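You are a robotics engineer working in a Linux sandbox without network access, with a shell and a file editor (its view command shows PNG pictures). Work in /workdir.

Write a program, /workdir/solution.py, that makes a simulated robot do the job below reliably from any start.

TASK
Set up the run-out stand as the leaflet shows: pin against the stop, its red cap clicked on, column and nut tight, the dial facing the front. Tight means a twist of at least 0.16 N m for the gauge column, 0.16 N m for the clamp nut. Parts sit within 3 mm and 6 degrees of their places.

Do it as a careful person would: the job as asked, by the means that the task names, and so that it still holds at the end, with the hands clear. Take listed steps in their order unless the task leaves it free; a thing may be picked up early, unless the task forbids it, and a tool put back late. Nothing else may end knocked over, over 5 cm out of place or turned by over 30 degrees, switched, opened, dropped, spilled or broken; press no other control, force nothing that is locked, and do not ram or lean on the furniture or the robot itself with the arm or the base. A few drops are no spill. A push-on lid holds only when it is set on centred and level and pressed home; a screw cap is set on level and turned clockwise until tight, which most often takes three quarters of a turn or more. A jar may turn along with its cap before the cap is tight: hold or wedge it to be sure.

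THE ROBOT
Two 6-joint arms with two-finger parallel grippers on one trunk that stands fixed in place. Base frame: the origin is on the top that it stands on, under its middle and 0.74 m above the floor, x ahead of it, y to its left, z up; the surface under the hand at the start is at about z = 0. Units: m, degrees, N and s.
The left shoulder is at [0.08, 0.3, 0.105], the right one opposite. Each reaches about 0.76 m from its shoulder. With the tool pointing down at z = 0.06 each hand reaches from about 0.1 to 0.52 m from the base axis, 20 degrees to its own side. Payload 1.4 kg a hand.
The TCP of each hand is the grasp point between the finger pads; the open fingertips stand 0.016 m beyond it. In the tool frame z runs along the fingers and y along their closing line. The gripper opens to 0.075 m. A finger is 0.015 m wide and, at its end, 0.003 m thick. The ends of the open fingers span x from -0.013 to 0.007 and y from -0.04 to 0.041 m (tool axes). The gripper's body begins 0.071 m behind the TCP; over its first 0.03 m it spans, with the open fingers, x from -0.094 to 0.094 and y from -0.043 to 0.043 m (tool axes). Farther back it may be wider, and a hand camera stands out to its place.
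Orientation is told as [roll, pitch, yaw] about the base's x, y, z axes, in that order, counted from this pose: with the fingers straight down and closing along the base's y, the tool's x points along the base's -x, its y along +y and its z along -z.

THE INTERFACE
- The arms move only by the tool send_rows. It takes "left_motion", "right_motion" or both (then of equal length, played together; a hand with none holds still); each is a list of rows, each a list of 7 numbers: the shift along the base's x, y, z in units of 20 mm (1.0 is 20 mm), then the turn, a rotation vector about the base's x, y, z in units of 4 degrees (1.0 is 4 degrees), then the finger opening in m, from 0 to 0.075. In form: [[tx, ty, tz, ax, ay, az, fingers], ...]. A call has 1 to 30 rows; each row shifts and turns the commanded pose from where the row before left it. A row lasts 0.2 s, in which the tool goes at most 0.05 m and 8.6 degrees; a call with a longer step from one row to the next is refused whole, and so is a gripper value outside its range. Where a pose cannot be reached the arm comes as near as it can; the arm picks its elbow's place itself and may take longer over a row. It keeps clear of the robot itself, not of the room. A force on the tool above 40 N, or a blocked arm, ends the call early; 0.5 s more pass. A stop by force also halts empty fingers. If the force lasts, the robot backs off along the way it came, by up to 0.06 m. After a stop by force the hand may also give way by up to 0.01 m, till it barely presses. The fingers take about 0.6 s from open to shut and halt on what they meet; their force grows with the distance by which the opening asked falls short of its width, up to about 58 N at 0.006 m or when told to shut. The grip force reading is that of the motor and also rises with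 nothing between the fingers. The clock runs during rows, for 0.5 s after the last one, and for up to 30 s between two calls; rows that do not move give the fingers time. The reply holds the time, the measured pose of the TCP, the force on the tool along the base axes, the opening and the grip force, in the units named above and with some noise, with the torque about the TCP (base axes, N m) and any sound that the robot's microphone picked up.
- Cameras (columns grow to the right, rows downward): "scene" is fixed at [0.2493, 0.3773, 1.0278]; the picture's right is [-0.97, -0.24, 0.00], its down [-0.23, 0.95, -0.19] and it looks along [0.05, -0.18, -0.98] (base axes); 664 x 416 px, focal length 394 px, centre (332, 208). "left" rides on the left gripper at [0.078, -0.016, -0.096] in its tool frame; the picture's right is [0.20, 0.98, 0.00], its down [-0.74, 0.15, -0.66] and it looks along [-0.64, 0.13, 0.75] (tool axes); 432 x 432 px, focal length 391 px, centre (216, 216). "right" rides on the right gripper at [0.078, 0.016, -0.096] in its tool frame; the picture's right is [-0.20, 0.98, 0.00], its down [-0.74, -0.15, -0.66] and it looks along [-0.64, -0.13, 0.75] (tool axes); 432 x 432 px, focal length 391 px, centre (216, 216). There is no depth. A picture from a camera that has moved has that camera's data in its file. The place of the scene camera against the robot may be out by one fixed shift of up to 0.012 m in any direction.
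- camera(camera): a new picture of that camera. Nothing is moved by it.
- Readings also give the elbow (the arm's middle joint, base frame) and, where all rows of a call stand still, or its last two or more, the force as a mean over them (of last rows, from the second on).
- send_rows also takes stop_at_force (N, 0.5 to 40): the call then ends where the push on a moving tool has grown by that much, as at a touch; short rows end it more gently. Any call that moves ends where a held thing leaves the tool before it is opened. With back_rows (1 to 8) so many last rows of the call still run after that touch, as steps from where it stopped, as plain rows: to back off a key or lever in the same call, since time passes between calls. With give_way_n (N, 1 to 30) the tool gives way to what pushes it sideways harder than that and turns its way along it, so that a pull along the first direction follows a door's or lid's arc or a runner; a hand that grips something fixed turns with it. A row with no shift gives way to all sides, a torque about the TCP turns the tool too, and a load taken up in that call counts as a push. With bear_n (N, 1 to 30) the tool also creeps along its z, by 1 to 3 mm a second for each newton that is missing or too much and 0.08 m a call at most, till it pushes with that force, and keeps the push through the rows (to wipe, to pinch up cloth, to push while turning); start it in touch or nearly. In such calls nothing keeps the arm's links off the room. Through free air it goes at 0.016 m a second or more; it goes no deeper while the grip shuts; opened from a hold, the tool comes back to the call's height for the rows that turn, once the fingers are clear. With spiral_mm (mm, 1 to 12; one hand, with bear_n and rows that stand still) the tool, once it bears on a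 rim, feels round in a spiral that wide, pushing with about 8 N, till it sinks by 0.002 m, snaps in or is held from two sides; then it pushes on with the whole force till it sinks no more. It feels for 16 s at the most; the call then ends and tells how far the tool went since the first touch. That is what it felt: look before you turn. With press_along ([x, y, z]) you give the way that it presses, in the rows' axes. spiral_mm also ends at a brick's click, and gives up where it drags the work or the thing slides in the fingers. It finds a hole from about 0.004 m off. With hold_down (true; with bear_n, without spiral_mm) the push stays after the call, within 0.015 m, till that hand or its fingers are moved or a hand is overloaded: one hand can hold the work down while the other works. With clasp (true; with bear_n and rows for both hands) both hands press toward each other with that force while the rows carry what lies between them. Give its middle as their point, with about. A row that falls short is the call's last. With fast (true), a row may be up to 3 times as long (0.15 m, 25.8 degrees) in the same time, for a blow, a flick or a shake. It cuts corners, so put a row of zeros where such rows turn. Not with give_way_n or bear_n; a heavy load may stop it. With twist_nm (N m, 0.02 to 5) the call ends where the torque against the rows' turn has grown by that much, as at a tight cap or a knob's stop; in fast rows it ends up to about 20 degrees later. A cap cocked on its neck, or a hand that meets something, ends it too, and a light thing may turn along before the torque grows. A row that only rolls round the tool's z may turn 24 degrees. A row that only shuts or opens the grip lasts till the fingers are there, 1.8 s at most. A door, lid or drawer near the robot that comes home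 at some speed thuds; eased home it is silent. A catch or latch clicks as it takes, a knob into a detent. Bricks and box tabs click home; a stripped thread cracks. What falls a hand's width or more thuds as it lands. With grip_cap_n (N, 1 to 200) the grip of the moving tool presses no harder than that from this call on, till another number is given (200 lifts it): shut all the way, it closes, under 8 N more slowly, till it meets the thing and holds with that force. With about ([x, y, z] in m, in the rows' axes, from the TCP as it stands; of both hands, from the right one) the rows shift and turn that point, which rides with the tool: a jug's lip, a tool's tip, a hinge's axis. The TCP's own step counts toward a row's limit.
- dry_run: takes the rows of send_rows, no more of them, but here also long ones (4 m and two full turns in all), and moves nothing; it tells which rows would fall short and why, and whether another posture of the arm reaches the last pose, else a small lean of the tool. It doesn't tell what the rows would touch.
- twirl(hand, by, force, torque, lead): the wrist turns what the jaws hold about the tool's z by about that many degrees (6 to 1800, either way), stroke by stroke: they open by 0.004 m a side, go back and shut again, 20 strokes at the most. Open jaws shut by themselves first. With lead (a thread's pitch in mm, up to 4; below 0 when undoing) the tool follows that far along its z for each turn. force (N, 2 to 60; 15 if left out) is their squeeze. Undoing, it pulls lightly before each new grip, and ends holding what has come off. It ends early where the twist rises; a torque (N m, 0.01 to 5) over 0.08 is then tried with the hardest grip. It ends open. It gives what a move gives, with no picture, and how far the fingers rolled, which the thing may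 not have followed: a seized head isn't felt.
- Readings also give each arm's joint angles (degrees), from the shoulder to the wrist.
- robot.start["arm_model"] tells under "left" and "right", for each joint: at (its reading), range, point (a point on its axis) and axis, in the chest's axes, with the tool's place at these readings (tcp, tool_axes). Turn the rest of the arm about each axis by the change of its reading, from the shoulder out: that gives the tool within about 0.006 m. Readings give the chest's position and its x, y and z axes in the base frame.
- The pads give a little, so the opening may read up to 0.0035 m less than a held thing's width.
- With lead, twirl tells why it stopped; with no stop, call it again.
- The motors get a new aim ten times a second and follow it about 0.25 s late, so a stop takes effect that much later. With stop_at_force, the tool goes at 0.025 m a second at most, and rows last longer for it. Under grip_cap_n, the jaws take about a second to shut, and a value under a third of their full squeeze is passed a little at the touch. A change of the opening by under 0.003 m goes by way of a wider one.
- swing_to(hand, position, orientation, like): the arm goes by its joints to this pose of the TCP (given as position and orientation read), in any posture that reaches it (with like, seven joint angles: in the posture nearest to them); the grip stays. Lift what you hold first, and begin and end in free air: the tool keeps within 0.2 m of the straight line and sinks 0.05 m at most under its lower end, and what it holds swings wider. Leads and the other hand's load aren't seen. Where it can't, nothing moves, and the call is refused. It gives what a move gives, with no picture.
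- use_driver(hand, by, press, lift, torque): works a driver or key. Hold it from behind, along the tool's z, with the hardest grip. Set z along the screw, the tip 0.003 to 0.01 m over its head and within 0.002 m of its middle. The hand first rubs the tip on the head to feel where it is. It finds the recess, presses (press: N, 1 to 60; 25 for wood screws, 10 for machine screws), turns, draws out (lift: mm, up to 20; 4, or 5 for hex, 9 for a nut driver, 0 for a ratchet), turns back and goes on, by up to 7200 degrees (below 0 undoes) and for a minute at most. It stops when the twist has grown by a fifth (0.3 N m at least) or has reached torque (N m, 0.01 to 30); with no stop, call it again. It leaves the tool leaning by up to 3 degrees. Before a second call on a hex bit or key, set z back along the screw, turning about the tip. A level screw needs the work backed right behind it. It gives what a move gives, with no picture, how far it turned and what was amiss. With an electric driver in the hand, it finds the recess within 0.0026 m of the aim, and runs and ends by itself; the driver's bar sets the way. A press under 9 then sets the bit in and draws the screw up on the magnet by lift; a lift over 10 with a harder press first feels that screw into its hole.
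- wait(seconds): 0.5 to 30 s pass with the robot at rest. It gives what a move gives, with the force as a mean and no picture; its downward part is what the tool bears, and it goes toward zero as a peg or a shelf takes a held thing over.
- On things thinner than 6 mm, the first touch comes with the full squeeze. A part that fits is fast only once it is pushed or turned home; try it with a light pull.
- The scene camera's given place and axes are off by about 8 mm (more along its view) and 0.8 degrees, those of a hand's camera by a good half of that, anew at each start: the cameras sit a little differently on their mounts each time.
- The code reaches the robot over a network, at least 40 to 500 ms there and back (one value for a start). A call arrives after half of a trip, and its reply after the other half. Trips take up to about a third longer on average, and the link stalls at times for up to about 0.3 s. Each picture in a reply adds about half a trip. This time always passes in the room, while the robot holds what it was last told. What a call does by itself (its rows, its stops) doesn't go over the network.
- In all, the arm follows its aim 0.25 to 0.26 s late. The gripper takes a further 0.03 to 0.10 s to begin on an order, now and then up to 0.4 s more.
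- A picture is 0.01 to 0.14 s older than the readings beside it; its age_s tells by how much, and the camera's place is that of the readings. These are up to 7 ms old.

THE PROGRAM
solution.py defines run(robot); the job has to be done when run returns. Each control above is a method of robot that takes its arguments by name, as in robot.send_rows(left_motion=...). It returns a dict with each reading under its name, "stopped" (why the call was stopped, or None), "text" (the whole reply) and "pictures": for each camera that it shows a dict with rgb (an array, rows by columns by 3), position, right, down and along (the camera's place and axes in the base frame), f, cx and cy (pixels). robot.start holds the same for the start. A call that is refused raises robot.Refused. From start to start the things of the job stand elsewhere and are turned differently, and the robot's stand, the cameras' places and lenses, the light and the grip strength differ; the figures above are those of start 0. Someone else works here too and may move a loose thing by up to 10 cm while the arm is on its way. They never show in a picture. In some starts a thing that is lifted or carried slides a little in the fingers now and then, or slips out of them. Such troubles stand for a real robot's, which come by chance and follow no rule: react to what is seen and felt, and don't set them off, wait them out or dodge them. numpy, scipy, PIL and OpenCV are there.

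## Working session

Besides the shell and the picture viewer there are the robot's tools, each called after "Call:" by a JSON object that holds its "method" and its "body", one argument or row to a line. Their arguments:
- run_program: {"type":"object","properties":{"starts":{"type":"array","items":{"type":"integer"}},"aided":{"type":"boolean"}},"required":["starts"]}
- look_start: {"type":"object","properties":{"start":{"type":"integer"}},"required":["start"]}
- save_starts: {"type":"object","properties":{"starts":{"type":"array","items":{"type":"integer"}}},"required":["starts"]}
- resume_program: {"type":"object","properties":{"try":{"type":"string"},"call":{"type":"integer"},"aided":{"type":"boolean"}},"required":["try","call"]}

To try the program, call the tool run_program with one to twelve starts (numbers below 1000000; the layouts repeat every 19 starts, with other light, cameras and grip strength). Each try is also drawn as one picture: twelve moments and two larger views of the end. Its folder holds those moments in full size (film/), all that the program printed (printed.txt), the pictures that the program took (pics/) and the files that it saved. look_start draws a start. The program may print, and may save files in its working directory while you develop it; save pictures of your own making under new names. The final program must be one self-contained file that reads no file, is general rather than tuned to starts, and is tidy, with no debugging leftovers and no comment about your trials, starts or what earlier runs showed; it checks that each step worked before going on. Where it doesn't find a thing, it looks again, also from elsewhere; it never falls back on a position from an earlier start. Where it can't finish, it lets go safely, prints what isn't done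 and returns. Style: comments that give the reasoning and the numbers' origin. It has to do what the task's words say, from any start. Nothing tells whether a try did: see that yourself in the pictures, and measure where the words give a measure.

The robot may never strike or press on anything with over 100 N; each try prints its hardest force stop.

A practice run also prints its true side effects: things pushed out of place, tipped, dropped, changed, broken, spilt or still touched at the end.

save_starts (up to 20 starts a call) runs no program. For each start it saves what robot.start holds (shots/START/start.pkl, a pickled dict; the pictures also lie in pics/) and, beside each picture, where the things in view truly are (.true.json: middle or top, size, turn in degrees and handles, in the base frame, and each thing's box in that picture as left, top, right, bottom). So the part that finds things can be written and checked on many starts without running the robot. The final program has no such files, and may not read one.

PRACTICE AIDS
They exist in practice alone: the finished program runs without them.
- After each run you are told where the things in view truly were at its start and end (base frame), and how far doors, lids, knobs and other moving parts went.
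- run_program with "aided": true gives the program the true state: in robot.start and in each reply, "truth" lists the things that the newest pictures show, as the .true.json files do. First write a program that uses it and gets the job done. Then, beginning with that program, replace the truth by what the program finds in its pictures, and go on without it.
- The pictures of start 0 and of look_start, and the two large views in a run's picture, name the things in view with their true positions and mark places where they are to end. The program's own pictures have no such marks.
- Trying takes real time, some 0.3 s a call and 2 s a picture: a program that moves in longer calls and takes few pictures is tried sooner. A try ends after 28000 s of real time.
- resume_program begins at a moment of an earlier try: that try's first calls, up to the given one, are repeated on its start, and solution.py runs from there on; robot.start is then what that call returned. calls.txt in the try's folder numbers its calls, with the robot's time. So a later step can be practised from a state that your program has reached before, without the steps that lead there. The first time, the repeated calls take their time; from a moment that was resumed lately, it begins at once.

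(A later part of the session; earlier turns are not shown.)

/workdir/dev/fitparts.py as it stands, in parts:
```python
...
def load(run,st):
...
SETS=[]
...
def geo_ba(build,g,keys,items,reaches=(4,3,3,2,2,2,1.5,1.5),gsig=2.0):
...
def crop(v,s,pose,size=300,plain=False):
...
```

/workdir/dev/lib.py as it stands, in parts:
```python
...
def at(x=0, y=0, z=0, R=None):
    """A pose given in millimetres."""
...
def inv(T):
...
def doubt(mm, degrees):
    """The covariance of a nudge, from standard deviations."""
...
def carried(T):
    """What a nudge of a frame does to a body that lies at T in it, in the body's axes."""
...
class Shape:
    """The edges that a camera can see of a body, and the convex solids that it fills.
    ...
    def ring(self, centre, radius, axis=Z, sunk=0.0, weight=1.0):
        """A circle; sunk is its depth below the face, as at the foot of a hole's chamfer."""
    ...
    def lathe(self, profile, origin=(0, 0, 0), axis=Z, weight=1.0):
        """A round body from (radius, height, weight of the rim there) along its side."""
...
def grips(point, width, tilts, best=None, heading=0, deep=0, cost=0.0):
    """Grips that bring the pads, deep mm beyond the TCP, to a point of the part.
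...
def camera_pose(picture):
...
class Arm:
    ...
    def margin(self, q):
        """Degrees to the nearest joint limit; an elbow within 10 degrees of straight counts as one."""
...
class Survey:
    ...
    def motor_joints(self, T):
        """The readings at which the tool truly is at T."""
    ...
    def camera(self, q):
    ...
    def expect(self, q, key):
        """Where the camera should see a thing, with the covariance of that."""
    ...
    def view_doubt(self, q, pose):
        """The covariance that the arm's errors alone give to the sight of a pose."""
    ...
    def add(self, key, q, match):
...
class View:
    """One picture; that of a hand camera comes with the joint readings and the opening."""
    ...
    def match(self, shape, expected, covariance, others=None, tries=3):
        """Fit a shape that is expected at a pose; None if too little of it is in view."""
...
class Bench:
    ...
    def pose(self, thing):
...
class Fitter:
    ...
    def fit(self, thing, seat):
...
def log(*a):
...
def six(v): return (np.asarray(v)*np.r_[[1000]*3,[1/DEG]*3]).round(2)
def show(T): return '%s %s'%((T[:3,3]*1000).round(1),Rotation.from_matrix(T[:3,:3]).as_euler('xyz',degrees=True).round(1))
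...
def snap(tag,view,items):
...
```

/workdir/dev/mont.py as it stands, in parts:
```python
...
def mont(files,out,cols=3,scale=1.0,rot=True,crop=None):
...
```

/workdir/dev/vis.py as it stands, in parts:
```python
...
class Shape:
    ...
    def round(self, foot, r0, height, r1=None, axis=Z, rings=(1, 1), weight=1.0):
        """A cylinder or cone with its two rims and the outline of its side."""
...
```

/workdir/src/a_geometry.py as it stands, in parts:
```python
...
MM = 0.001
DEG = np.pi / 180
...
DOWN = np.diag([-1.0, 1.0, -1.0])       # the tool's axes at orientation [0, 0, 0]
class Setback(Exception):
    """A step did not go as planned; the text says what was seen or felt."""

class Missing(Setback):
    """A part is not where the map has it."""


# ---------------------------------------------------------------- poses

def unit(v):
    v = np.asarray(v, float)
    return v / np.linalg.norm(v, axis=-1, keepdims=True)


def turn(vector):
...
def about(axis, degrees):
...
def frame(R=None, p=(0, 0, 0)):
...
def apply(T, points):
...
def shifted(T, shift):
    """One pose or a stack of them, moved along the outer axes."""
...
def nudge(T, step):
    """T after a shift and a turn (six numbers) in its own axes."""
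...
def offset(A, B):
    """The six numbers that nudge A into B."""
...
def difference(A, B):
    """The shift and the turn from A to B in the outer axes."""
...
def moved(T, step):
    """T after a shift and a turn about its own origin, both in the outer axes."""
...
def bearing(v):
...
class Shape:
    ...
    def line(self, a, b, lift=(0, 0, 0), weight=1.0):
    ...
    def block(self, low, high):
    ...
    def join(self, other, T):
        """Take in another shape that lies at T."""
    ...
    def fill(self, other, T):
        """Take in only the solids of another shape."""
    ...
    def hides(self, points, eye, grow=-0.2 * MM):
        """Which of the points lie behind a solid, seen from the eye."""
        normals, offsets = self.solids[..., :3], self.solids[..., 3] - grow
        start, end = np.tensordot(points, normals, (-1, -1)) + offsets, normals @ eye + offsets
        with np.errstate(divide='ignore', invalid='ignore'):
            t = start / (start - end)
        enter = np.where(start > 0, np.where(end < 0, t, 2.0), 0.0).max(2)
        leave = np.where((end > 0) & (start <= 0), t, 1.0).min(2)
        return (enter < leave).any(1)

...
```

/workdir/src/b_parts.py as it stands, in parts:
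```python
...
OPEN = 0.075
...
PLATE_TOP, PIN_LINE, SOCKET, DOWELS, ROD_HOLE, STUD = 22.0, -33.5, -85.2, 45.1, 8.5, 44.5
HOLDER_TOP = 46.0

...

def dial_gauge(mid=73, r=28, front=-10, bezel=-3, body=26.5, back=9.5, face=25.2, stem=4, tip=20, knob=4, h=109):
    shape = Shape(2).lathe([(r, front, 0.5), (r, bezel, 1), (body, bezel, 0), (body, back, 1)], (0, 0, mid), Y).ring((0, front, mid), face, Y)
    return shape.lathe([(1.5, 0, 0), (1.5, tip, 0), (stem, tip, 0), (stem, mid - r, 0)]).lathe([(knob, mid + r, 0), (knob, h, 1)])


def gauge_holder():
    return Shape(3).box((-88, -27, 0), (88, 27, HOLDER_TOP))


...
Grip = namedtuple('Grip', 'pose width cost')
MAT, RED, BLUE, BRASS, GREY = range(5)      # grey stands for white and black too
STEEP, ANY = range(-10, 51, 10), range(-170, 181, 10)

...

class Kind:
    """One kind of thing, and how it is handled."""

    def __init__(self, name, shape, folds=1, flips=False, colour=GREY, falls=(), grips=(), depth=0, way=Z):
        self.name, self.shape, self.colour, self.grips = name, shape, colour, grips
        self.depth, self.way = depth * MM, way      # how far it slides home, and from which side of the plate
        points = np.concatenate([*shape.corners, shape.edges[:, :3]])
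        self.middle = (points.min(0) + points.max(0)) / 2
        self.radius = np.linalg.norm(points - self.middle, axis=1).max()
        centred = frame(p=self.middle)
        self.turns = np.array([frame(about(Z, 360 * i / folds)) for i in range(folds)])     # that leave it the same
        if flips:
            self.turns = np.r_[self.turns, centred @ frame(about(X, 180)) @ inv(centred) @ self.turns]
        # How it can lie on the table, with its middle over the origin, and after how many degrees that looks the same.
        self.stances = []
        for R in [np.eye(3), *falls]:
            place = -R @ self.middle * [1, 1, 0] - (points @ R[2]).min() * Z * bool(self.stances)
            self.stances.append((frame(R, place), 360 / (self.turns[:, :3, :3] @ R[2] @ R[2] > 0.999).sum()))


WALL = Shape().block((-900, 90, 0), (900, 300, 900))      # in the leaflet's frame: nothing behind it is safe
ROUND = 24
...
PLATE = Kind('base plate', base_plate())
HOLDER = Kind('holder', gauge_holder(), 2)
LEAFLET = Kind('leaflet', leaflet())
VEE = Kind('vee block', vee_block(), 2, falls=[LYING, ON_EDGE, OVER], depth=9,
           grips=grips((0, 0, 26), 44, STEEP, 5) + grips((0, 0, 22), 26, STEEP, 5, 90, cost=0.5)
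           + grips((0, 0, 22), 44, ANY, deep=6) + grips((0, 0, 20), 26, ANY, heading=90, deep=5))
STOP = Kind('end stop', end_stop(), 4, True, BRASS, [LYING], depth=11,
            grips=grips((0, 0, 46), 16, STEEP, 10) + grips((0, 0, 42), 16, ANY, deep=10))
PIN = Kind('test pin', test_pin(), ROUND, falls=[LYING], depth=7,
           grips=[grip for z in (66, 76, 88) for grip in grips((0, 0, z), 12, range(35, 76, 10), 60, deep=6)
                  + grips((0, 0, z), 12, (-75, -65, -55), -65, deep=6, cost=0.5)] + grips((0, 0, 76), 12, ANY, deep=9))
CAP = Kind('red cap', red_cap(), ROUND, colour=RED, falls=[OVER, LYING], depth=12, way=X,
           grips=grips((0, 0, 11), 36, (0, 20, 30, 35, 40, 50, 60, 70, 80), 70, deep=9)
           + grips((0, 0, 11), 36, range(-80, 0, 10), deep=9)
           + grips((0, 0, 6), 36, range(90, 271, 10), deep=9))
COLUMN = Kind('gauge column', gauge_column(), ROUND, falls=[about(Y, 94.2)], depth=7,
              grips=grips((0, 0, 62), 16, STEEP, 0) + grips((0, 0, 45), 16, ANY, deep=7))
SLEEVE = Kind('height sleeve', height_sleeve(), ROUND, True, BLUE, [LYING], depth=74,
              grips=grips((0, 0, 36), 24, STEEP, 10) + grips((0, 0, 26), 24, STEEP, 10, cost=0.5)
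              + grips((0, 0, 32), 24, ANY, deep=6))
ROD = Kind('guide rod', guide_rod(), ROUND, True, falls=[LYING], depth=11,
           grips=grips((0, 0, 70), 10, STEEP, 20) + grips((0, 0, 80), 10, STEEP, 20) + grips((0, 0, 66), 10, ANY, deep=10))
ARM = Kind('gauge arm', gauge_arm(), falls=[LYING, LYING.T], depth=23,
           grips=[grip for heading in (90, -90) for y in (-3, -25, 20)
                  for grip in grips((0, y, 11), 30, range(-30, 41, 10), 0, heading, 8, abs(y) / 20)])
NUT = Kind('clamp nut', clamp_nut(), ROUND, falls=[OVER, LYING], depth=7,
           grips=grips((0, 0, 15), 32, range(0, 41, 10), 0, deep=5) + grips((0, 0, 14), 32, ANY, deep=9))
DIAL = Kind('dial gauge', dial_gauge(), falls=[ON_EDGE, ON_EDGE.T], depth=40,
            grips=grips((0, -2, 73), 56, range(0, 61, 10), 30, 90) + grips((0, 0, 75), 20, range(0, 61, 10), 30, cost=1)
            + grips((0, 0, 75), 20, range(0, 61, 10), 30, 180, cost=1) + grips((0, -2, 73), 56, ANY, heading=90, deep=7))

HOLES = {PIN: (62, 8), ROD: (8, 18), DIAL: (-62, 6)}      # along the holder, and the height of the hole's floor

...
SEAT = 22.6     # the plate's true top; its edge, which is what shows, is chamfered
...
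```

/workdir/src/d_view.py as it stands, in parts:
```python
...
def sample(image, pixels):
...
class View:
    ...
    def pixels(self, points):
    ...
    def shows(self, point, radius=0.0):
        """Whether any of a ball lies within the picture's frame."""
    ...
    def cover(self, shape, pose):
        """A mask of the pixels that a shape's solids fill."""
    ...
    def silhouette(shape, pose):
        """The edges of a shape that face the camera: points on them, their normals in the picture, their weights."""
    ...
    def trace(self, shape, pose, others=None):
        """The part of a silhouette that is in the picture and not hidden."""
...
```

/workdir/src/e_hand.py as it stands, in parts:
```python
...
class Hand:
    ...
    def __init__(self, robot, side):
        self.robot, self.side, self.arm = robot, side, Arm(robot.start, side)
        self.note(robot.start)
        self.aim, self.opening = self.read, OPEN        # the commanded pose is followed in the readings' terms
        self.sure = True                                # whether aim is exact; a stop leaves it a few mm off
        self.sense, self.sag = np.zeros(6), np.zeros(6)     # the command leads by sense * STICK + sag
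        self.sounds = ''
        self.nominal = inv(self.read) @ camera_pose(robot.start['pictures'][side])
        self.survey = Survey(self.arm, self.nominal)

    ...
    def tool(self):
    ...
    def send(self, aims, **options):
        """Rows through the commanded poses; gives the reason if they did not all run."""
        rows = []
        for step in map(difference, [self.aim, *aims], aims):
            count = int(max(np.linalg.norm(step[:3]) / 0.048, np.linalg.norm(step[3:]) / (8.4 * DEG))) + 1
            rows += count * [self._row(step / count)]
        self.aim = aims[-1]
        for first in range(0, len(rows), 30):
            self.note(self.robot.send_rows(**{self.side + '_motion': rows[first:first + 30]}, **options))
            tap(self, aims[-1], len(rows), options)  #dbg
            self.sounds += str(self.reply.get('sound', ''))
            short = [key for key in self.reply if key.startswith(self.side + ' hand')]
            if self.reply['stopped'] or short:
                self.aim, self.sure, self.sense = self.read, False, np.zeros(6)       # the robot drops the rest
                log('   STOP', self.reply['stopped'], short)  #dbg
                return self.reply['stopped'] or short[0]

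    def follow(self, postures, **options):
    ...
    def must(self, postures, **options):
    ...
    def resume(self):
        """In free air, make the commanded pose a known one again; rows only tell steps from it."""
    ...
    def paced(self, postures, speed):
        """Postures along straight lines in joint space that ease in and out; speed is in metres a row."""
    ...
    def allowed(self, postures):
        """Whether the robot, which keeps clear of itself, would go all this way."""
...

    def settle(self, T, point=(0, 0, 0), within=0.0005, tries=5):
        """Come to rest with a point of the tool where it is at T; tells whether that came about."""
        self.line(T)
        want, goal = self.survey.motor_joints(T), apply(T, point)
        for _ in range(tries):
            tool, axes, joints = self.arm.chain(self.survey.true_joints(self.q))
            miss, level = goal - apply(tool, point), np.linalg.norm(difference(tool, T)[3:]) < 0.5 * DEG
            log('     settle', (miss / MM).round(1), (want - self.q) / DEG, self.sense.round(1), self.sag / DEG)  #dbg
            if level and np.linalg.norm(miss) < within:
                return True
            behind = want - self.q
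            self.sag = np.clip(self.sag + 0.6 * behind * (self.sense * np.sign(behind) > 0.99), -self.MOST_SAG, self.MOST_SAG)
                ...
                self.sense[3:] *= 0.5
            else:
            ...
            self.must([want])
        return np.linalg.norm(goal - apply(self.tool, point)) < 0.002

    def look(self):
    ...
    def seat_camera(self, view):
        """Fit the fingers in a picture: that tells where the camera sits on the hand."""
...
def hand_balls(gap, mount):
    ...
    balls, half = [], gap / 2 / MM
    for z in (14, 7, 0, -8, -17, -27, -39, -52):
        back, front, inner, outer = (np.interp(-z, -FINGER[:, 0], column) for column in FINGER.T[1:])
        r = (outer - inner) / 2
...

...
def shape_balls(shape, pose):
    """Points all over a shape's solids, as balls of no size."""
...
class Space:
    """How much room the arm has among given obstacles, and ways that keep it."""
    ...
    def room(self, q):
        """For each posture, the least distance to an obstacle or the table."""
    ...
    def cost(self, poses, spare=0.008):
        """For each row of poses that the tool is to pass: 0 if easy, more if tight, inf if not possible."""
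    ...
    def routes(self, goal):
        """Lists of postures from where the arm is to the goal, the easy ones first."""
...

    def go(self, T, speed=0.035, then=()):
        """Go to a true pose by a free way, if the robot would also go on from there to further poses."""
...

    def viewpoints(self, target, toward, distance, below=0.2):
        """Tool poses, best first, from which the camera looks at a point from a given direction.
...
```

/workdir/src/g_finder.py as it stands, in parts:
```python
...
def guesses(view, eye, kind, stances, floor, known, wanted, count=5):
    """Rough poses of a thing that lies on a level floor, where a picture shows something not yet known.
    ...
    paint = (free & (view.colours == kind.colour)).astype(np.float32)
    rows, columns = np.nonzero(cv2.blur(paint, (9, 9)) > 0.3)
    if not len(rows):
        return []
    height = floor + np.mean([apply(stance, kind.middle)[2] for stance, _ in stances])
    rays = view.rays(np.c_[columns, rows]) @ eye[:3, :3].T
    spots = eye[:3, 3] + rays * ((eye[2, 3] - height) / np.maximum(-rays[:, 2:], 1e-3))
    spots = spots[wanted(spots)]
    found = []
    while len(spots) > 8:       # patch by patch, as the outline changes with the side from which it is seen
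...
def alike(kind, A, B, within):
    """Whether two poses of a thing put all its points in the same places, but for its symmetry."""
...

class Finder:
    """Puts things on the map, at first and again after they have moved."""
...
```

View /tmp/a.png

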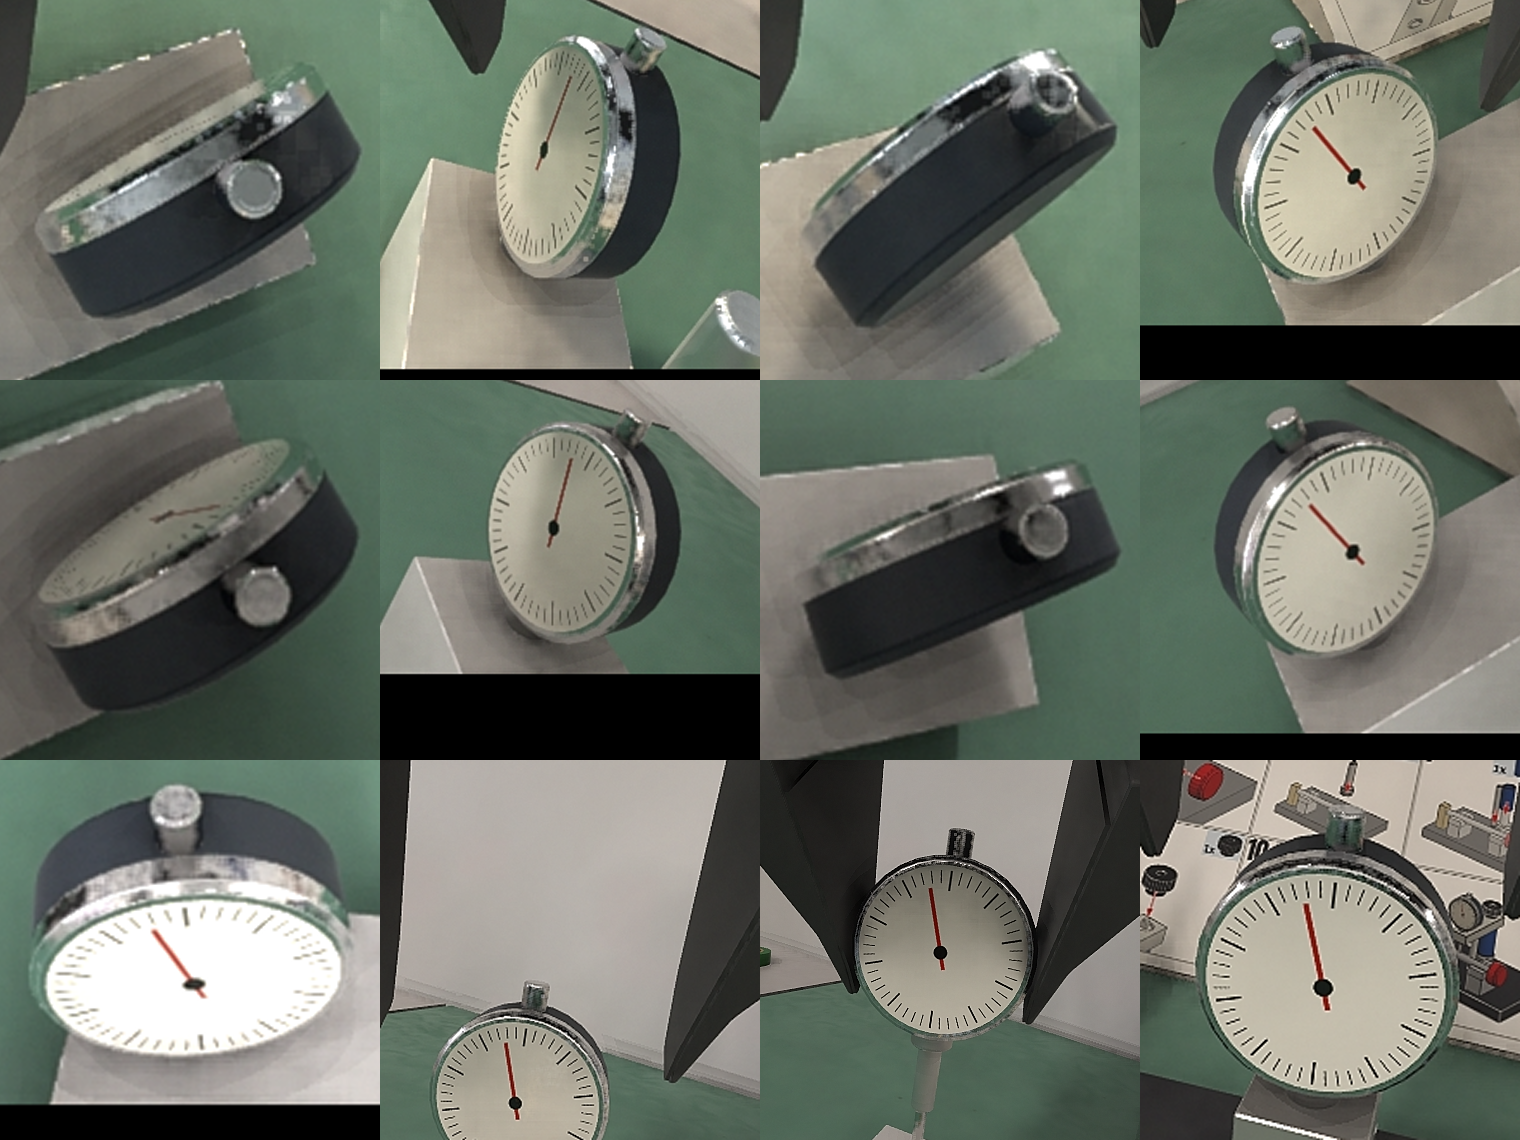

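```bash
cd /workdir/dev; grep -h -A12 'pick dial' ../runs/015_start17/log.txt ../runs/015_start1/log.txt | grep -E 'gripped|hold|sight' | cut -c1-150; ls ../runs/015_start1/pics/*left.png | tail -9 | tr '\n' ' '; cat > t21.py <<'E'
import lib,json
from lib import *
import fitparts as fp
from fitparts import *
def dial(mid=73.,r=27.5,front=-10.,lip=-8.3,bezel=-3.,body=26.5,back=9.5,face=24.8,hub=1.8,stem=4.,tip=18.,knob=4.,h=109.,collar=6.,ch=40.,pl=1.7,foot=0.):
    shape=Shape(2).lathe([(face,front,1),(r,lip,0),(r,bezel,1),(body,bezel,0),(body,back,1)],(0,0,mid),Y).ring((0,front-.3,mid),hub,Y,weight=.5)
    return shape.lathe([(pl,foot,.5),(pl,tip,0),(stem,tip,1),(stem,ch,0),(collar,ch,1),(collar,46.,0)]).lathe([(knob,100.,0),(knob,h,1)])
fp.SHAPES={'dial gauge':dial}
g,s,items=fit('dial gauge','mid r front lip bezel body back face hub knob h',2)
extra=[]
D,h=SETS[0]
for n in ('459','469','472','477'):
    j=json.load(open('/workdir/runs/015_start17/pics/%s_left.json'%n));j['rgb']=cv2.imread('/workdir/runs/015_start17/pics/%s_left.png'%n)[:,:,::-1].copy()
    if 'f' not in j: print(j.keys())
    v=View(j,np.zeros(6),0.055)
    best=None
    for tilt in (20,30,40):
      for back in (0,-45):
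        gp=grips((0,-2,73),56,[tilt],30,90)[0].pose@at(0,0,back);e=inv(h.nominal)@inv(gp);tp=carried(inv(gp))
        m=v.match(s,e,tp@doubt([5,5,5],[1,3,1])@tp.T)
        if m and (best is None or m.score>best.score): best=m;be=e
    print(n,best.score);extra.append(dict(v=v,pose=best.pose,pose0=best.pose,prior=np.linalg.inv(doubt(5,2))))
g=geo_ba(dial,g,'r front lip bezel body back face hub knob h stem tip collar ch pl foot'.split(),items+extra*2)
s=dial(**g)
ims=[crop(it['v'],s,it['pose'],480) for it in [items[1],items[3],items[6]]+extra[:3]]
mont(ims,'/tmp/a.png',3,1,False)
E
python t21.py
```

```text
[ 395]   sight dial gauge score 0.80 len 204 [-0.39 -0.87 -1.56 -0.68 -0.11  0.84] 90
[ 400]   gripped 0.0551 58.8 [-1.23  2.91  1.1   0.71  0.46 -0.29]
[ 403]   hold score 0.56 len 188 [-1.03  0.46 -1.85  0.09 -0.8   0.47] 0.0551 91
[ 408]   hold score 0.80 len 186 [-2.   -0.31 -0.69 -0.19 -0.57  0.57] 0.0551 92
[ 101]   sight dial gauge score 0.69 len 207 [ 4.73  0.91  2.27 -1.12 -0.5  -0.53] 31
[ 105]   gripped 0.0549 52.4 [-0.76  1.25  3.53  0.45  0.44 -0.21]
[ 108]   hold score 0.68 len 186 [ 1.64  0.2  -2.16  1.04 -1.98 -0.61] 0.0549 32
[ 113]   hold score 0.73 len 192 [ 0.25 -0.06 -0.49 -0.08 -1.19  0.16] 0.0549 33
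../runs/015_start1/pics/156_left.png ../runs/015_start1/pics/160_left.png ../runs/015_start1/pics/171_left.png ../runs/015_start1/pics/175_left.png ../runs/015_start1/pics/184_left.png ../runs/015_start1/pics/194_left.png ../runs/015_start1/pics/204_left.png ../runs/015_start1/pics/231_left.png ../runs/015_start1/pics/233_left.png dial 12 0.768 {'mid': 72.8, 'r': 27.9, 'front': -9.6, 'lip': -8.1, 'bezel': -3.4, 'body': 27.3, 'back': 9.4, 'face': 25.0, 'hub': 1.8, 'knob': 3.9, 'h': 108.8}
   az    9 r 0.51 daz  1.02 dr -12.9 [ 0.02 -0.44  0.08  1.11] [0.82, 0.69, 0.67, 0.79]
   az    6 r 0.52 daz -1.01 dr  9.2 [-0.22 -0.74  0.56 -1.51] [0.82, 0.79, 0.77, 0.73]
   az   77 r 0.41 daz  0.74 dr -4.8 [ 0.64 -0.88  0.68 -0.76] [0.8, 0.85, 0.84, 0.87]
dial 12 0.782 {'mid': 72.5, 'r': 28.0, 'front': -9.5, 'lip': -8.4, 'bezel': -3.5, 'body': 27.5, 'back': 9.6, 'face': 25.0, 'hub': 1.8, 'knob': 3.9, 'h': 108.7}
459 0.7696350983448289
469 0.7529037438348163
472 0.8194059009205039
477 0.799818304735263
dial 20 0.79 {'r': 28.0, 'front': -9.6, 'lip': -8.9, 'bezel': -3.6, 'body': 27.5, 'back': 9.4, 'face': 24.9, 'hub': 1.9, 'knob': 3.9, 'h': 108.4, 'stem': 4.0, 'tip': 17.5, 'collar': 6.8, 'ch': 40.4, 'pl': 1.8, 'foot': -0.8}
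```

View /tmp/a.png

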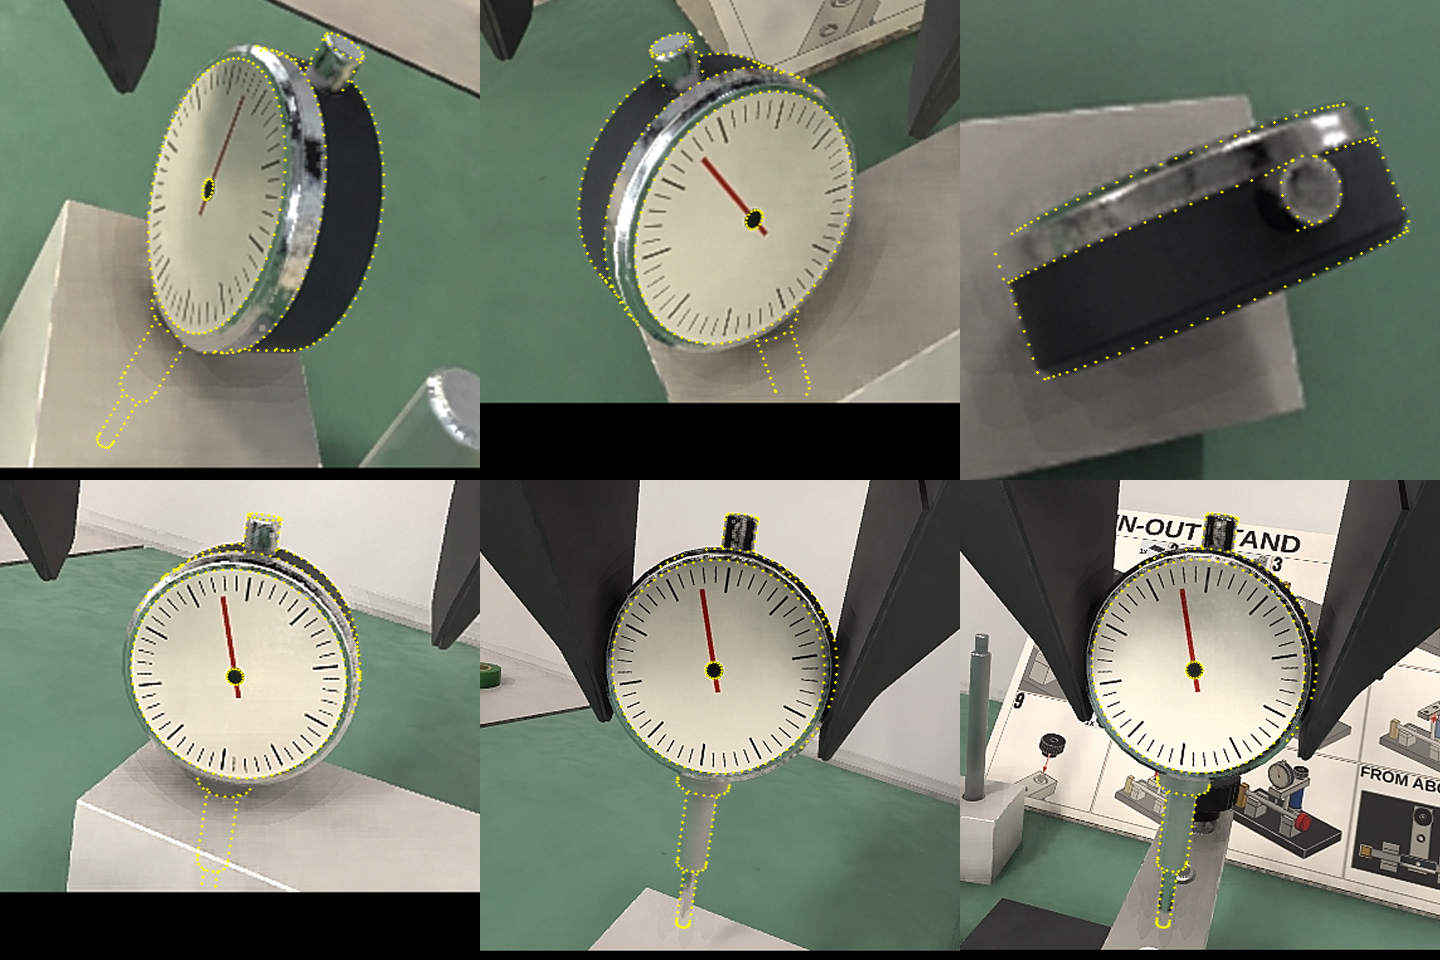

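```bash
cd /workdir; python - <<'E'
p='/workdir/src/a_geometry.py';s=open(p).read()
s=s.replace('''class Missing(Setback):
    """A part is not where the map has it."""
''','''class Missing(Setback):
    """A thing is not where the map has it."""

    def __init__(self, thing):
        super().__init__('the %s is not where it was' % thing.kind.name)
        self.thing = thing


class Dropped(Setback):
    """The fingers have lost what they held."""
''')
s=s.replace('''        start, end = np.tensordot(points, normals, (-1, -1)) + offsets, normals @ eye + offsets
''','''        start, end = (np.tensordot(p, normals, (-1, -1)) + offsets for p in (points, eye))
''')
open(p,'w').write(s)

p='/workdir/src/b_parts.py';s=open(p).read()
a=s.index("def dial_gauge");b=s.index("def gauge_holder")
s=s[:a]+'''def dial_gauge():
    body = [(25, -9.6, 1), (28, -8.7, 0), (28, -3.6, 1), (27.5, -3.6, 0), (27.5, 9.5, 1)]
    stem = [(1.8, 0, 0.3), (1.8, 17.5, 0), (4, 17.5, 1), (4, 40.4, 0), (6.8, 40.4, 1), (6.8, 46, 0)]
    shape = Shape(2).lathe(body, (0, 0, DIAL_HUB), Y).ring((0, -9.9, DIAL_HUB), 1.9, Y, weight=0.5)
    return shape.lathe(stem).lathe([(3.9, 100, 0), (3.9, 108.5, 1)])


'''+s[b:]
s=s.replace("HOLDER_TOP = 46.0","HOLDER_TOP, DIAL_HUB = 46.0, 72.5")
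s=s.replace("grips((0, -2, 73), 56,","grips((0, -2, DIAL_HUB), 56,")
s=s.replace('''grips=grips((0, 0, 46), 16, STEEP, 10) + grips((0, 0, 42), 16, ANY, deep=10))''','''grips=grips((0, 0, 46), 16, STEEP, 10) + makeshifts((0, 0, 42), 16, (8, 11)))''')
s=s.replace("+ grips((0, 0, 76), 12, ANY, deep=9))","+ makeshifts((0, 0, 76), 12, (10, 13)))")
s=s.replace("+ grips((0, 0, 45), 16, ANY, deep=7))","+ makeshifts((0, 0, 45), 16, (6, 9)))")
s=s.replace("+ grips((0, 0, 32), 24, ANY, deep=6))","+ makeshifts((0, 0, 32), 24, (4, 8)))")
s=s.replace("+ grips((0, 0, 66), 10, ANY, deep=10))","+ makeshifts((0, 0, 66), 10, (11, 14)))")
s=s.replace("+ grips((0, 0, 22), 44, ANY, deep=6) + grips((0, 0, 20), 26, ANY, heading=90, deep=5))","+ makeshifts((0, 0, 22), 44, (3, 8)) + makeshifts((0, 0, 20), 26, (2, 7), 90))")
s=s.replace('''           + grips((0, 0, 11), 36, range(-80, 0, 10), deep=9)
           + grips((0, 0, 6), 36, range(90, 271, 10), deep=9))''','''           + makeshifts((0, 0, 11), 36, (9,)) + makeshifts((0, 0, 6), 36, (9,)))''')
s=s.replace("+ grips((0, 0, 14), 32, ANY, deep=9))","+ makeshifts((0, 0, 15), 32, (6,)) + makeshifts((0, 0, 12), 32, (10,)))")
s=s.replace("+ grips((0, -2, DIAL_HUB), 56, ANY, heading=90, deep=7))","+ makeshifts((0, -2, DIAL_HUB), 56, (7, 10), 90))")
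a=s.index("STEEP, ANY =");b=s.index("class Kind")
s=s[:a]+'''STEEP = range(-10, 51, 10)


def grips(point, width, tilts, best, heading=0, deep=0, cost=0.0):
    """Grips that bring the pads, deep mm beyond the TCP, to a point of the part.

    The fingers lean by each tilt toward the heading; the camera then is under them.
    """
    return [Grip(at(*point, about(Z, heading) @ about(Y, -tilt) @ DOWN) @ at(0, 0, -deep), width * MM,
                 cost + abs(tilt - best) / 25) for tilt in tilts]


def makeshifts(point, width, deeps, heading=0):
    """Grips from all round, for a part that has fallen over; the nearer to the fingertips, the less sure."""
    return [grips(point, width, [tilt], tilt, heading, deep, 2 + deep / 8)[0] for tilt in range(0, 360, 10) for deep in deeps]


'''+s[b:]
s=s.replace("HOLES = {","SCREWED = COLUMN, NUT\nHOLES = {")
open(p,'w').write(s)

p='/workdir/src/e_hand.py';s=open(p).read()
s=s.replace("        self.sounds = ''\n","        self.width, self.clicked = None, False          # of what it holds; whether a click was heard\n")
s=s.replace("""            self.sounds += str(self.reply.get('sound', ''))
            short = [key for key in self.reply if key.startswith(self.side + ' hand')]
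            if self.reply['stopped'] or short:
                self.aim, self.sure, self.sense = self.read, False, np.zeros(6)       # the robot drops the rest
                log('   STOP', self.reply['stopped'], short)  #dbg
                return self.reply['stopped'] or short[0]
""","""            self.clicked |= 'click' in self.reply['text']
            short = [key for key in self.reply if key.startswith(self.side + ' hand')]
            stopped = self.reply['stopped'] or ''.join(short)
            if stopped or 'bear_n' in options:      # the robot has dropped the other rows, or gone its own way
                self.aim, self.sure, self.sense = self.read, False, np.zeros(6)
                log('   STOP', stopped, self.force, self.gap)  #dbg
            if self.width and self.gap < self.width - 0.006:
                raise Dropped('the part has slipped out of the fingers')
            if stopped:
                return stopped
""")
s=s.replace("def settle(self, T, point=(0, 0, 0), within=0.0005, tries=5):","def settle(self, T, point=(0, 0, 0), within=0.0007, tries=4):")
s=s.replace('''"""Come to rest with a point of the tool where it is at T; tells whether that came about."""''','''"""Come to rest with a point of the tool as near as may be to where it is at T."""''')
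s=s.replace("""                return True
            behind""","""                break
            behind""")
s=s.replace("        return np.linalg.norm(goal - apply(self.tool, point)) < 0.002\n","")
s=s.replace("            log('     settle', (miss / MM).round(1), (want - self.q) / DEG, self.sense.round(1), self.sag / DEG)  #dbg\n","")
s=s.replace("for z in (14, 7, 0, -8,","for z in (13, 7, 0, -8,")
a=s.index("    def go(self, T");b=s.index("    def viewpoints")
s=s[:a]+'''    def reach(self, goal, speed=0.035, then=()):
        """Go to a posture by a free way, if the robot would also go on from there to further poses."""
        if self.hand.arm.margin(goal) > 1 and self.room(goal[None])[0] > 0:
            for route in itertools.islice(self.routes(goal), 5):
                postures = self.hand.paced(route, speed)
                if self.hand.allowed([*postures[::-1 - len(postures) // 24][::-1], *map(self.survey.motor_joints, then)]):
                    self.hand.sag *= 0.5        # it differs with the posture
                    self.hand.must(postures)
                    self.hand.resume()
                    return True
                log('   route refused')  #dbg
        log('   no route', (goal / DEG).round())  #dbg
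        return False

    def go(self, T, speed=0.035, then=()):
        return self.reach(self.survey.motor_joints(T), speed, then)

'''+s[b:]
open(p,'w').write(s)
E
cat > src/f_bench.py <<'E'


# ---------------------------------------------------------------- what is known to be where

# A place for a part: its pose, the direction from which it is entered, and how far the part slides in.
Place = namedtuple('Place', 'pose way depth')


class Thing:
    """Loose, it has a key in the survey; fitted, a seat on the plate."""

    def __init__(self, kind):
        self.kind, self.key, self.seat = kind, None, None


class Bench:
    """The map of the table, as one hand sees it."""
    # Shares of a thing's edge: 0.65 to 0.9 are found where it is, up to 0.5 where it is half a width off.
    FAINT, GOOD, SURE = 0.3, 0.45, 0.56

    def __init__(self, hand, body):
        self.hand, self.survey, self.body = hand, hand.survey, body
        self.things, self.plate = [], Thing(PLATE)
        self.held, self.hold = None, None       # the thing in the hand, and its pose in the tool's frame
        self.unsure = Shape()                   # where things may stand that are not on the map
        self.spots = []                         # on the table, where no stranger lies
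        self.scene_eye = None
        self.keys = itertools.count()

    def pose(self, thing):
        if thing is self.held:
            return self.hand.tool @ self.hold
        return self.survey.poses[thing.key] if thing.seat is None else self.pose(self.plate) @ thing.seat

    def loose(self, kind):
        return [thing for thing in self.things if thing.kind is kind and thing.seat is None]

    def poses(self, kind):
        return [self.pose(thing) for thing in self.loose(kind)]

    def fitted(self):
        return [thing for thing in self.things if thing.seat is not None]

    def enter(self, thing, pose, covariance):
        """Put a thing on the map, or anew after it may have moved."""
        thing.key, thing.seat = next(self.keys), None
        self.survey.place(thing.key, pose, covariance)
        if thing not in self.things:
            self.things.append(thing)

    def stand(self, but=None):
        """The plate and all that sits on it, as one shape."""
        shape = Shape().join(PLATE.shape, np.eye(4))
        for thing in self.fitted():
            if thing is not but:
                shape.join(thing.kind.shape, thing.seat)
        return shape

    def solids(self, but=(), seen_from=np.eye(4)):
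        shape = Shape()
        for thing in self.things:
            if thing not in but:
                shape.fill(thing.kind.shape, inv(seen_from) @ self.pose(thing))
        return shape

    def screens(self, view, but):
        """All that may hide something in a picture, in the camera's frame."""
        shape = self.solids([*but, self.held], self.survey.camera(view.q))
        if self.held and self.held not in but:
            shape.fill(self.held.kind.shape, inv(self.survey.mount) @ self.hold)
        return shape

    def obstacles(self, but=()):
        shape = self.solids([*but, self.held]).fill(self.body, np.eye(4))
        for pose in self.poses(LEAFLET):
            shape.fill(WALL, pose)
        return shape

    def space(self, gap=None, loaded=True, but=()):
        load = shape_balls(self.held.kind.shape, self.hold) if self.held and loaded else None
        gap = max(self.hand.gap, self.hand.opening) if gap is None else gap
        return Space(self.hand, self.obstacles(but).fill(self.unsure, np.eye(4)), gap, load)

    def sunk(self, thing):
        """How far a thing must rise to be out of the holder."""
        foot = self.pose(thing)[:3, 3]
        inside = any(HOLDER.shape.distance(apply(inv(holder), foot)) < -0.006 for holder in self.poses(HOLDER))
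        return HOLDER_TOP * MM - foot[2] if inside else 0.0

    def rests(self, thing):
        """Places where a part can lie while the hand takes a new grip."""
        kind, obstacles = thing.kind, self.obstacles([thing])
        spots, foot = [], self.hand.arm.foot

        def worth(spot):        # room round it for a leaning hand, and a distance at which the arm is nimble
            return min(obstacles.distance(spot + 0.01 * Z), 0.1) - 0.5 * abs(np.linalg.norm(spot - foot) - 0.29)

        for spot in sorted(self.spots, key=worth, reverse=True):
            if len(spots) < 3 and all(np.linalg.norm(spot - other) > 0.1 for other in spots):
                spots.append(spot)
        if kind.radius < 0.035:     # from a higher place the hand can take a low part from the side
            spots += [apply(holder, MM * np.array([x, 0, HOLDER_TOP])) for holder in self.poses(HOLDER) for x in (-62, -27, 35, 62)]
            spots += [apply(self.pose(self.plate), MM * np.array([x, 35, SEAT])) for x in (-72, 72)]
        places = []
        for stance, period in kind.stances[kind in HOLES:]:     # those from the holder cannot stand by themselves
            for spot, heading in itertools.product(spots, np.arange(0, period, 30)):
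                pose = frame(about(Z, heading), spot) @ stance
                points = apply(pose, np.concatenate(kind.shape.corners))
                points[:, 2] = np.maximum(points[:, 2], spot[2] + 0.009)
                if obstacles.distance(points).min() > 0.007:
                    places.append(Place(pose, Z, 0))
        return places

    def sight(self, view, thing, least=GOOD):
        """Look for a loose thing, or the whole stand, where the map has it; a good match refines the map."""
        whole = thing is self.plate
        shape = self.stand() if whole else thing.kind.shape
        expected, covariance = self.survey.expect(view.q, thing.key)
        match = view.match(shape, expected, covariance, self.screens(view, [thing] + (self.fitted() if whole else [])))
        if match: log('  sight', thing.kind.name, 'score %.2f len %d' % (match.score, match.length), six(offset(expected, match.pose)), snap(thing.kind.name, view, [(shape, match.pose)]))  #dbg
        if match and match.score > least:
            self.survey.add(thing.key, view.q, match)
            return match

    def inspect(self, target, heading, slant, distance):
        """A picture of a point, from a heading (0 is the arm's side) and a slant from the vertical."""
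        toward = about(Z, bearing(self.hand.arm.foot - target) + heading) @ about(Y, slant) @ Z
        space = self.space()
        if any(space.go(T) for T in space.viewpoints(target, toward, distance)[:3]):
            return self.hand.look()

    def scene(self):
        return View(self.hand.robot.camera(camera='scene')['pictures']['scene'])

    def watch(self, view=None):
        """Raise Missing if a picture shows bare mat where the map has a thing: it may now stand in the way."""
        eye = self.survey.camera(view.q) if view else self.scene_eye
        if eye is None:
            return
        view = view or self.scene()
        for thing in self.things:
            kind, seen = thing.kind, inv(eye) @ self.pose(thing)
            # A pin or a rod mirrors the mat too well for this test.
            if thing.seat is None and thing is not self.held and kind not in (PIN, ROD, LEAFLET):
                if view.shows(apply(seen, kind.middle), -kind.radius):
                    mask = view.cover(kind.shape, seen)
                    share = (view.colours[cv2.dilate(mask, np.ones((7, 7))) > 0] != MAT).sum() / mask.sum()
                    if share < 0.3: log('   watch', kind.name, 'scene' if view.q is None else 'hand', '%.2f' % share)  #dbg
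                    if share < (0.5 if kind in (PLATE, HOLDER) else 0.03):
                        raise Missing(thing)
E
python - <<'E'
p='/workdir/src/g_finder.py';s=open(p).read()
a=s.index("class Finder")
s=s[:a]+'''def right_colours(view, kind, seen):
    """Whether a thing at a pose in the camera's frame has its own colour; a dial shows its face or its dark back."""
    if kind is DIAL:
        hub = apply(seen, MM * DIAL_HUB * Z)
        front = unit(hub) @ seen[:3, 1]
        disc = apply(seen, MM * np.array([(x, -9.6 * np.sign(front), DIAL_HUB + z) for x in (-12, 12) for z in (-12, 12)]))
        if abs(front) < 0.25 or not view.shows(hub, -0.02) or sample(view.blind, view.pixels(disc)[None]).any():
            return True
        light = np.median(view.tone[(view.colours == MAT) | (view.blind == 0)])
        return (np.median(sample(view.tone, view.pixels(disc)[None])) > 0.9 * light) == (front > 0)
    colours = view.colours[view.cover(kind.shape, seen) > view.blind]
    return kind.colour == GREY or (colours == kind.colour).sum() > 0.35 * len(colours)


def in_scene(view, kind, known, feet):
    """The best fit of a large thing in the scene camera's picture, if it is a sure one."""
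    eye, fits = camera_pose(view.picture), []

    def wanted(spots):
        return (spots[:, 0] > 0) & (np.linalg.norm(spots[:, None] - feet, axis=2).min(1) < 0.3 + 1.8 * kind.radius)

    for _, pose, rough in guesses(view, eye, kind, kind.stances, 0, known, wanted, 8):
        fits.append(view.match(kind.shape, inv(eye) @ pose, doubt([rough / MM, rough / MM, 8], [0.8, 0.8, 3]),
                               Shape().fill(known, inv(eye)), 2))
    fits = [(fit.score * fit.length / (fit.length + 60), fit.pose) for fit in fits if fit]
    belief, seen = max(fits, key=lambda fit: fit[0], default=(0, None))
    log('scene', kind.name, '%.2f' % belief)  #dbg
    if belief > Bench.GOOD:
        pose = eye @ seen
        return frame(about(Z, bearing(pose[:3, 0])), pose[:3, 3] * [1, 1, 0])


class Finder:
    """Puts things on the map, at first and again after they have moved."""
    REACH = 0.68        # farther from its foot the arm can take nothing up
    # Joints 2 to 6 with the hand drawn in and well above the parts: looking near by, and farther out.
    NEAR, FAR = np.radians([(-25, 101, 99, 0, 0), (-5, 74, 99, 0, 0)])

    def __init__(self, bench, middle):
        self.bench, self.hand, self.survey = bench, bench.hand, bench.survey
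        self.heading = bearing(middle - self.hand.arm.foot)
        self.beliefs = []  #dbg

    def _fit(self, view, thing, pose, covariance):
        return view.match(thing.kind.shape, inv(self.survey.camera(view.q)) @ pose,
                          covariance + self.survey.view_doubt(view.q, pose), self.bench.screens(view, [thing]), 2)

    def _best_views(self, views, thing, pose):
        """Up to three pictures that show most of a thing at a pose, and largest."""
        def worth(view):
            seen = inv(self.survey.camera(view.q)) @ pose
            if not view.shows(apply(seen, thing.kind.middle), thing.kind.radius):
                return 0
            return view.trace(thing.kind.shape, seen, self.bench.screens(view, [thing]))[2].sum() / np.linalg.norm(seen[:3, 3])

        worths = [worth(view) for view in views]
        return [views[i] for i in np.argsort(worths)[::-1][:3] if worths[i] > 0.3 * max(worths)]

    def choose(self, thing, options, views, least):
        """Put a thing on the map at the one of some rough poses that the pictures bear out, if any."""
        kind, best, tried = thing.kind, None, []
        for pose, covariance in options:
            showing = self._best_views(views, thing, pose)
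            first = showing and self._fit(showing[0], thing, pose, covariance)
            if not first or first.score < least - 0.1:
                continue
            fitted = self.survey.camera(showing[0].q) @ first.pose
            if any(alike(kind, fitted, other, 0.002) for other in tried):
                continue
            tried.append(fitted)
            matches = [first] + [self._fit(view, thing, fitted, 0.3 * covariance) for view in showing[1:]]
            pairs = sorted([pair for pair in zip(showing, matches) if pair[1]], key=lambda pair: -pair[1].score)
            # A short piece of edge fits nearly anywhere, so it takes a good part of the whole to convince.
            found = sum(m.score * m.length * (1 if right_colours(view, kind, m.pose) else 0.6) for view, m in pairs)
            belief = found / (sum(m.length for _, m in pairs) + 0.2 * View.silhouette(kind.shape, first.pose)[2].sum())
            self.beliefs.append(round(float(belief), 2))  #dbg
            if belief > least:
                least, best = belief, (pose, covariance, pairs)
        log(' choose', kind.name, len(options), sorted(self.beliefs)[::-1][:4], show(best[0]) if best else None); self.beliefs = []  #dbg
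        if best:
            pose, covariance, ((view, match), *others) = best
            self.bench.enter(thing, pose, covariance)
            self.survey.add(thing.key, view.q, match)
            for view, _ in others:
                self.bench.sight(view, thing)
        return bool(best)

    def on_floor(self, thing, views, stances, near, within, floor=0.0, under=(), lean=0.3):
        """Rough poses of a thing on the table, or on top of other things, that are worth a closer fit."""
        known, found, options = self.bench.obstacles([thing, *under]), [], []

        def wanted(spots):
            ok = np.linalg.norm((spots - near)[:, :2], axis=1) < within
            for other in under:
                ok &= other.kind.shape.distance(apply(inv(self.bench.pose(other)), spots * [1, 1, 0] + 0.8 * floor * Z)) < 0
            return ok

        for view in views:
            found += guesses(view, self.survey.camera(view.q), thing.kind, stances, floor, known, wanted, 4 + len(stances))
        for _, pose, rough in sorted(found, key=lambda guess: -guess[0]):
            if len(options) < 8 + 3 * len(stances) and not any(alike(thing.kind, pose, other, 2 * rough) for other, _ in options):
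                spread = doubt([1.5 * rough / MM, 1.5 * rough / MM, 0.3 + 0.6 * lean], [lean, lean, 4])
                to_part = carried(frame(pose[:3, :3], -pose[:3, :3] @ thing.kind.middle))
                options.append((pose, to_part @ spread @ to_part.T))
        return options

    def in_holder(self, thing):
        """The poses that a part can have in its hole of the holder, whichever way round that stands."""
        if thing.kind not in HOLES:
            return []
        x, z = HOLES[thing.kind]
        return [(holder @ turn @ at(x, 0, z, about(Z, heading)), doubt([2, 2, 0.5], [1, 1, 8]))
                for holder in self.bench.poses(HOLDER) for turn in HOLDER.turns
                for heading in (range(0, 360, 30) if thing.kind is DIAL else [0])]

    def upright(self, thing, views, least):
        """Search for a thing that stands as it was laid out."""
        options = self.in_holder(thing) or self.on_floor(thing, views, thing.kind.stances[:1], self.hand.arm.foot, self.REACH)
        return self.choose(thing, options, views, least)

    def anyhow(self, thing, views, near, within, least, hints=(), lean=0.3):
        """Search for a thing that may lie on any side, on the table, the plate or the holder."""
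        stances = thing.kind.stances[thing.kind in HOLES:]
        options = [*hints, *self.in_holder(thing), *self.on_floor(thing, views, stances, near, within, lean=lean)]
        if thing.kind.grips:
            for other in self.bench.loose(PLATE) + self.bench.loose(HOLDER):
                floor = MM * (SEAT if other.kind is PLATE else HOLDER_TOP)
                options += self.on_floor(thing, views, stances, near, within, floor, [other], lean)
        return self.choose(thing, options, views, least)

    def sweep(self, posture):
        """Pictures of all the table that the arm can work on; each overlaps two thirds of the last."""
        headings, views = self.heading + np.arange(-72, 73, 18), []
        for heading in headings[::1 if self.hand.q[0] < self.heading * DEG else -1]:
            if self.bench.space().reach(np.r_[heading * DEG, posture]):
                views.append(self.hand.look())
        return views

    def note_spots(self, views):
        """Where a part may be put down: bare mat in some picture, or where a part stands now."""
        bench, disc = self.bench, np.array([0.012 * r * about(Z, a)[:, 0] for r in range(4) for a in range(0, 360, 30)])
        bench.spots = [bench.pose(thing)[:3, 3] * [1, 1, 0] for thing in bench.things if thing.kind.grips and not bench.sunk(thing)]
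        for r, heading in itertools.product((0.23, 0.28, 0.33), self.heading + np.arange(-90, 91, 6)):
            spot = self.hand.arm.foot + r * about(Z, heading)[:, 0]
            for view in views:
                seen = apply(inv(self.survey.camera(view.q)), spot + disc)
                if view.shows(seen[0], -0.045) and (view.colours[tuple(view.pixels(seen).astype(int).T[::-1])] == MAT).all():
                    bench.spots.append(spot)
                    break

    def first(self):
        """Find everything, and learn the arm's errors on the way."""
        bench, hand = self.bench, self.hand
        for gap in 0.02, 0.045, OPEN:
            hand.grip(gap)
            hand.seat_camera(hand.look())
        bench.unsure = Shape().block((-900, -900, 0), (900, 900, 95))       # the column is the tallest on the table
        views, scene = self.sweep(self.NEAR), bench.scene()
        if not self.upright(bench.plate, views[len(views) // 2 - 1:][:3], 0.62):
            views += self.sweep(self.FAR)
            if not self.upright(bench.plate, views, bench.SURE):
                raise Setback('the base plate is not to be seen')
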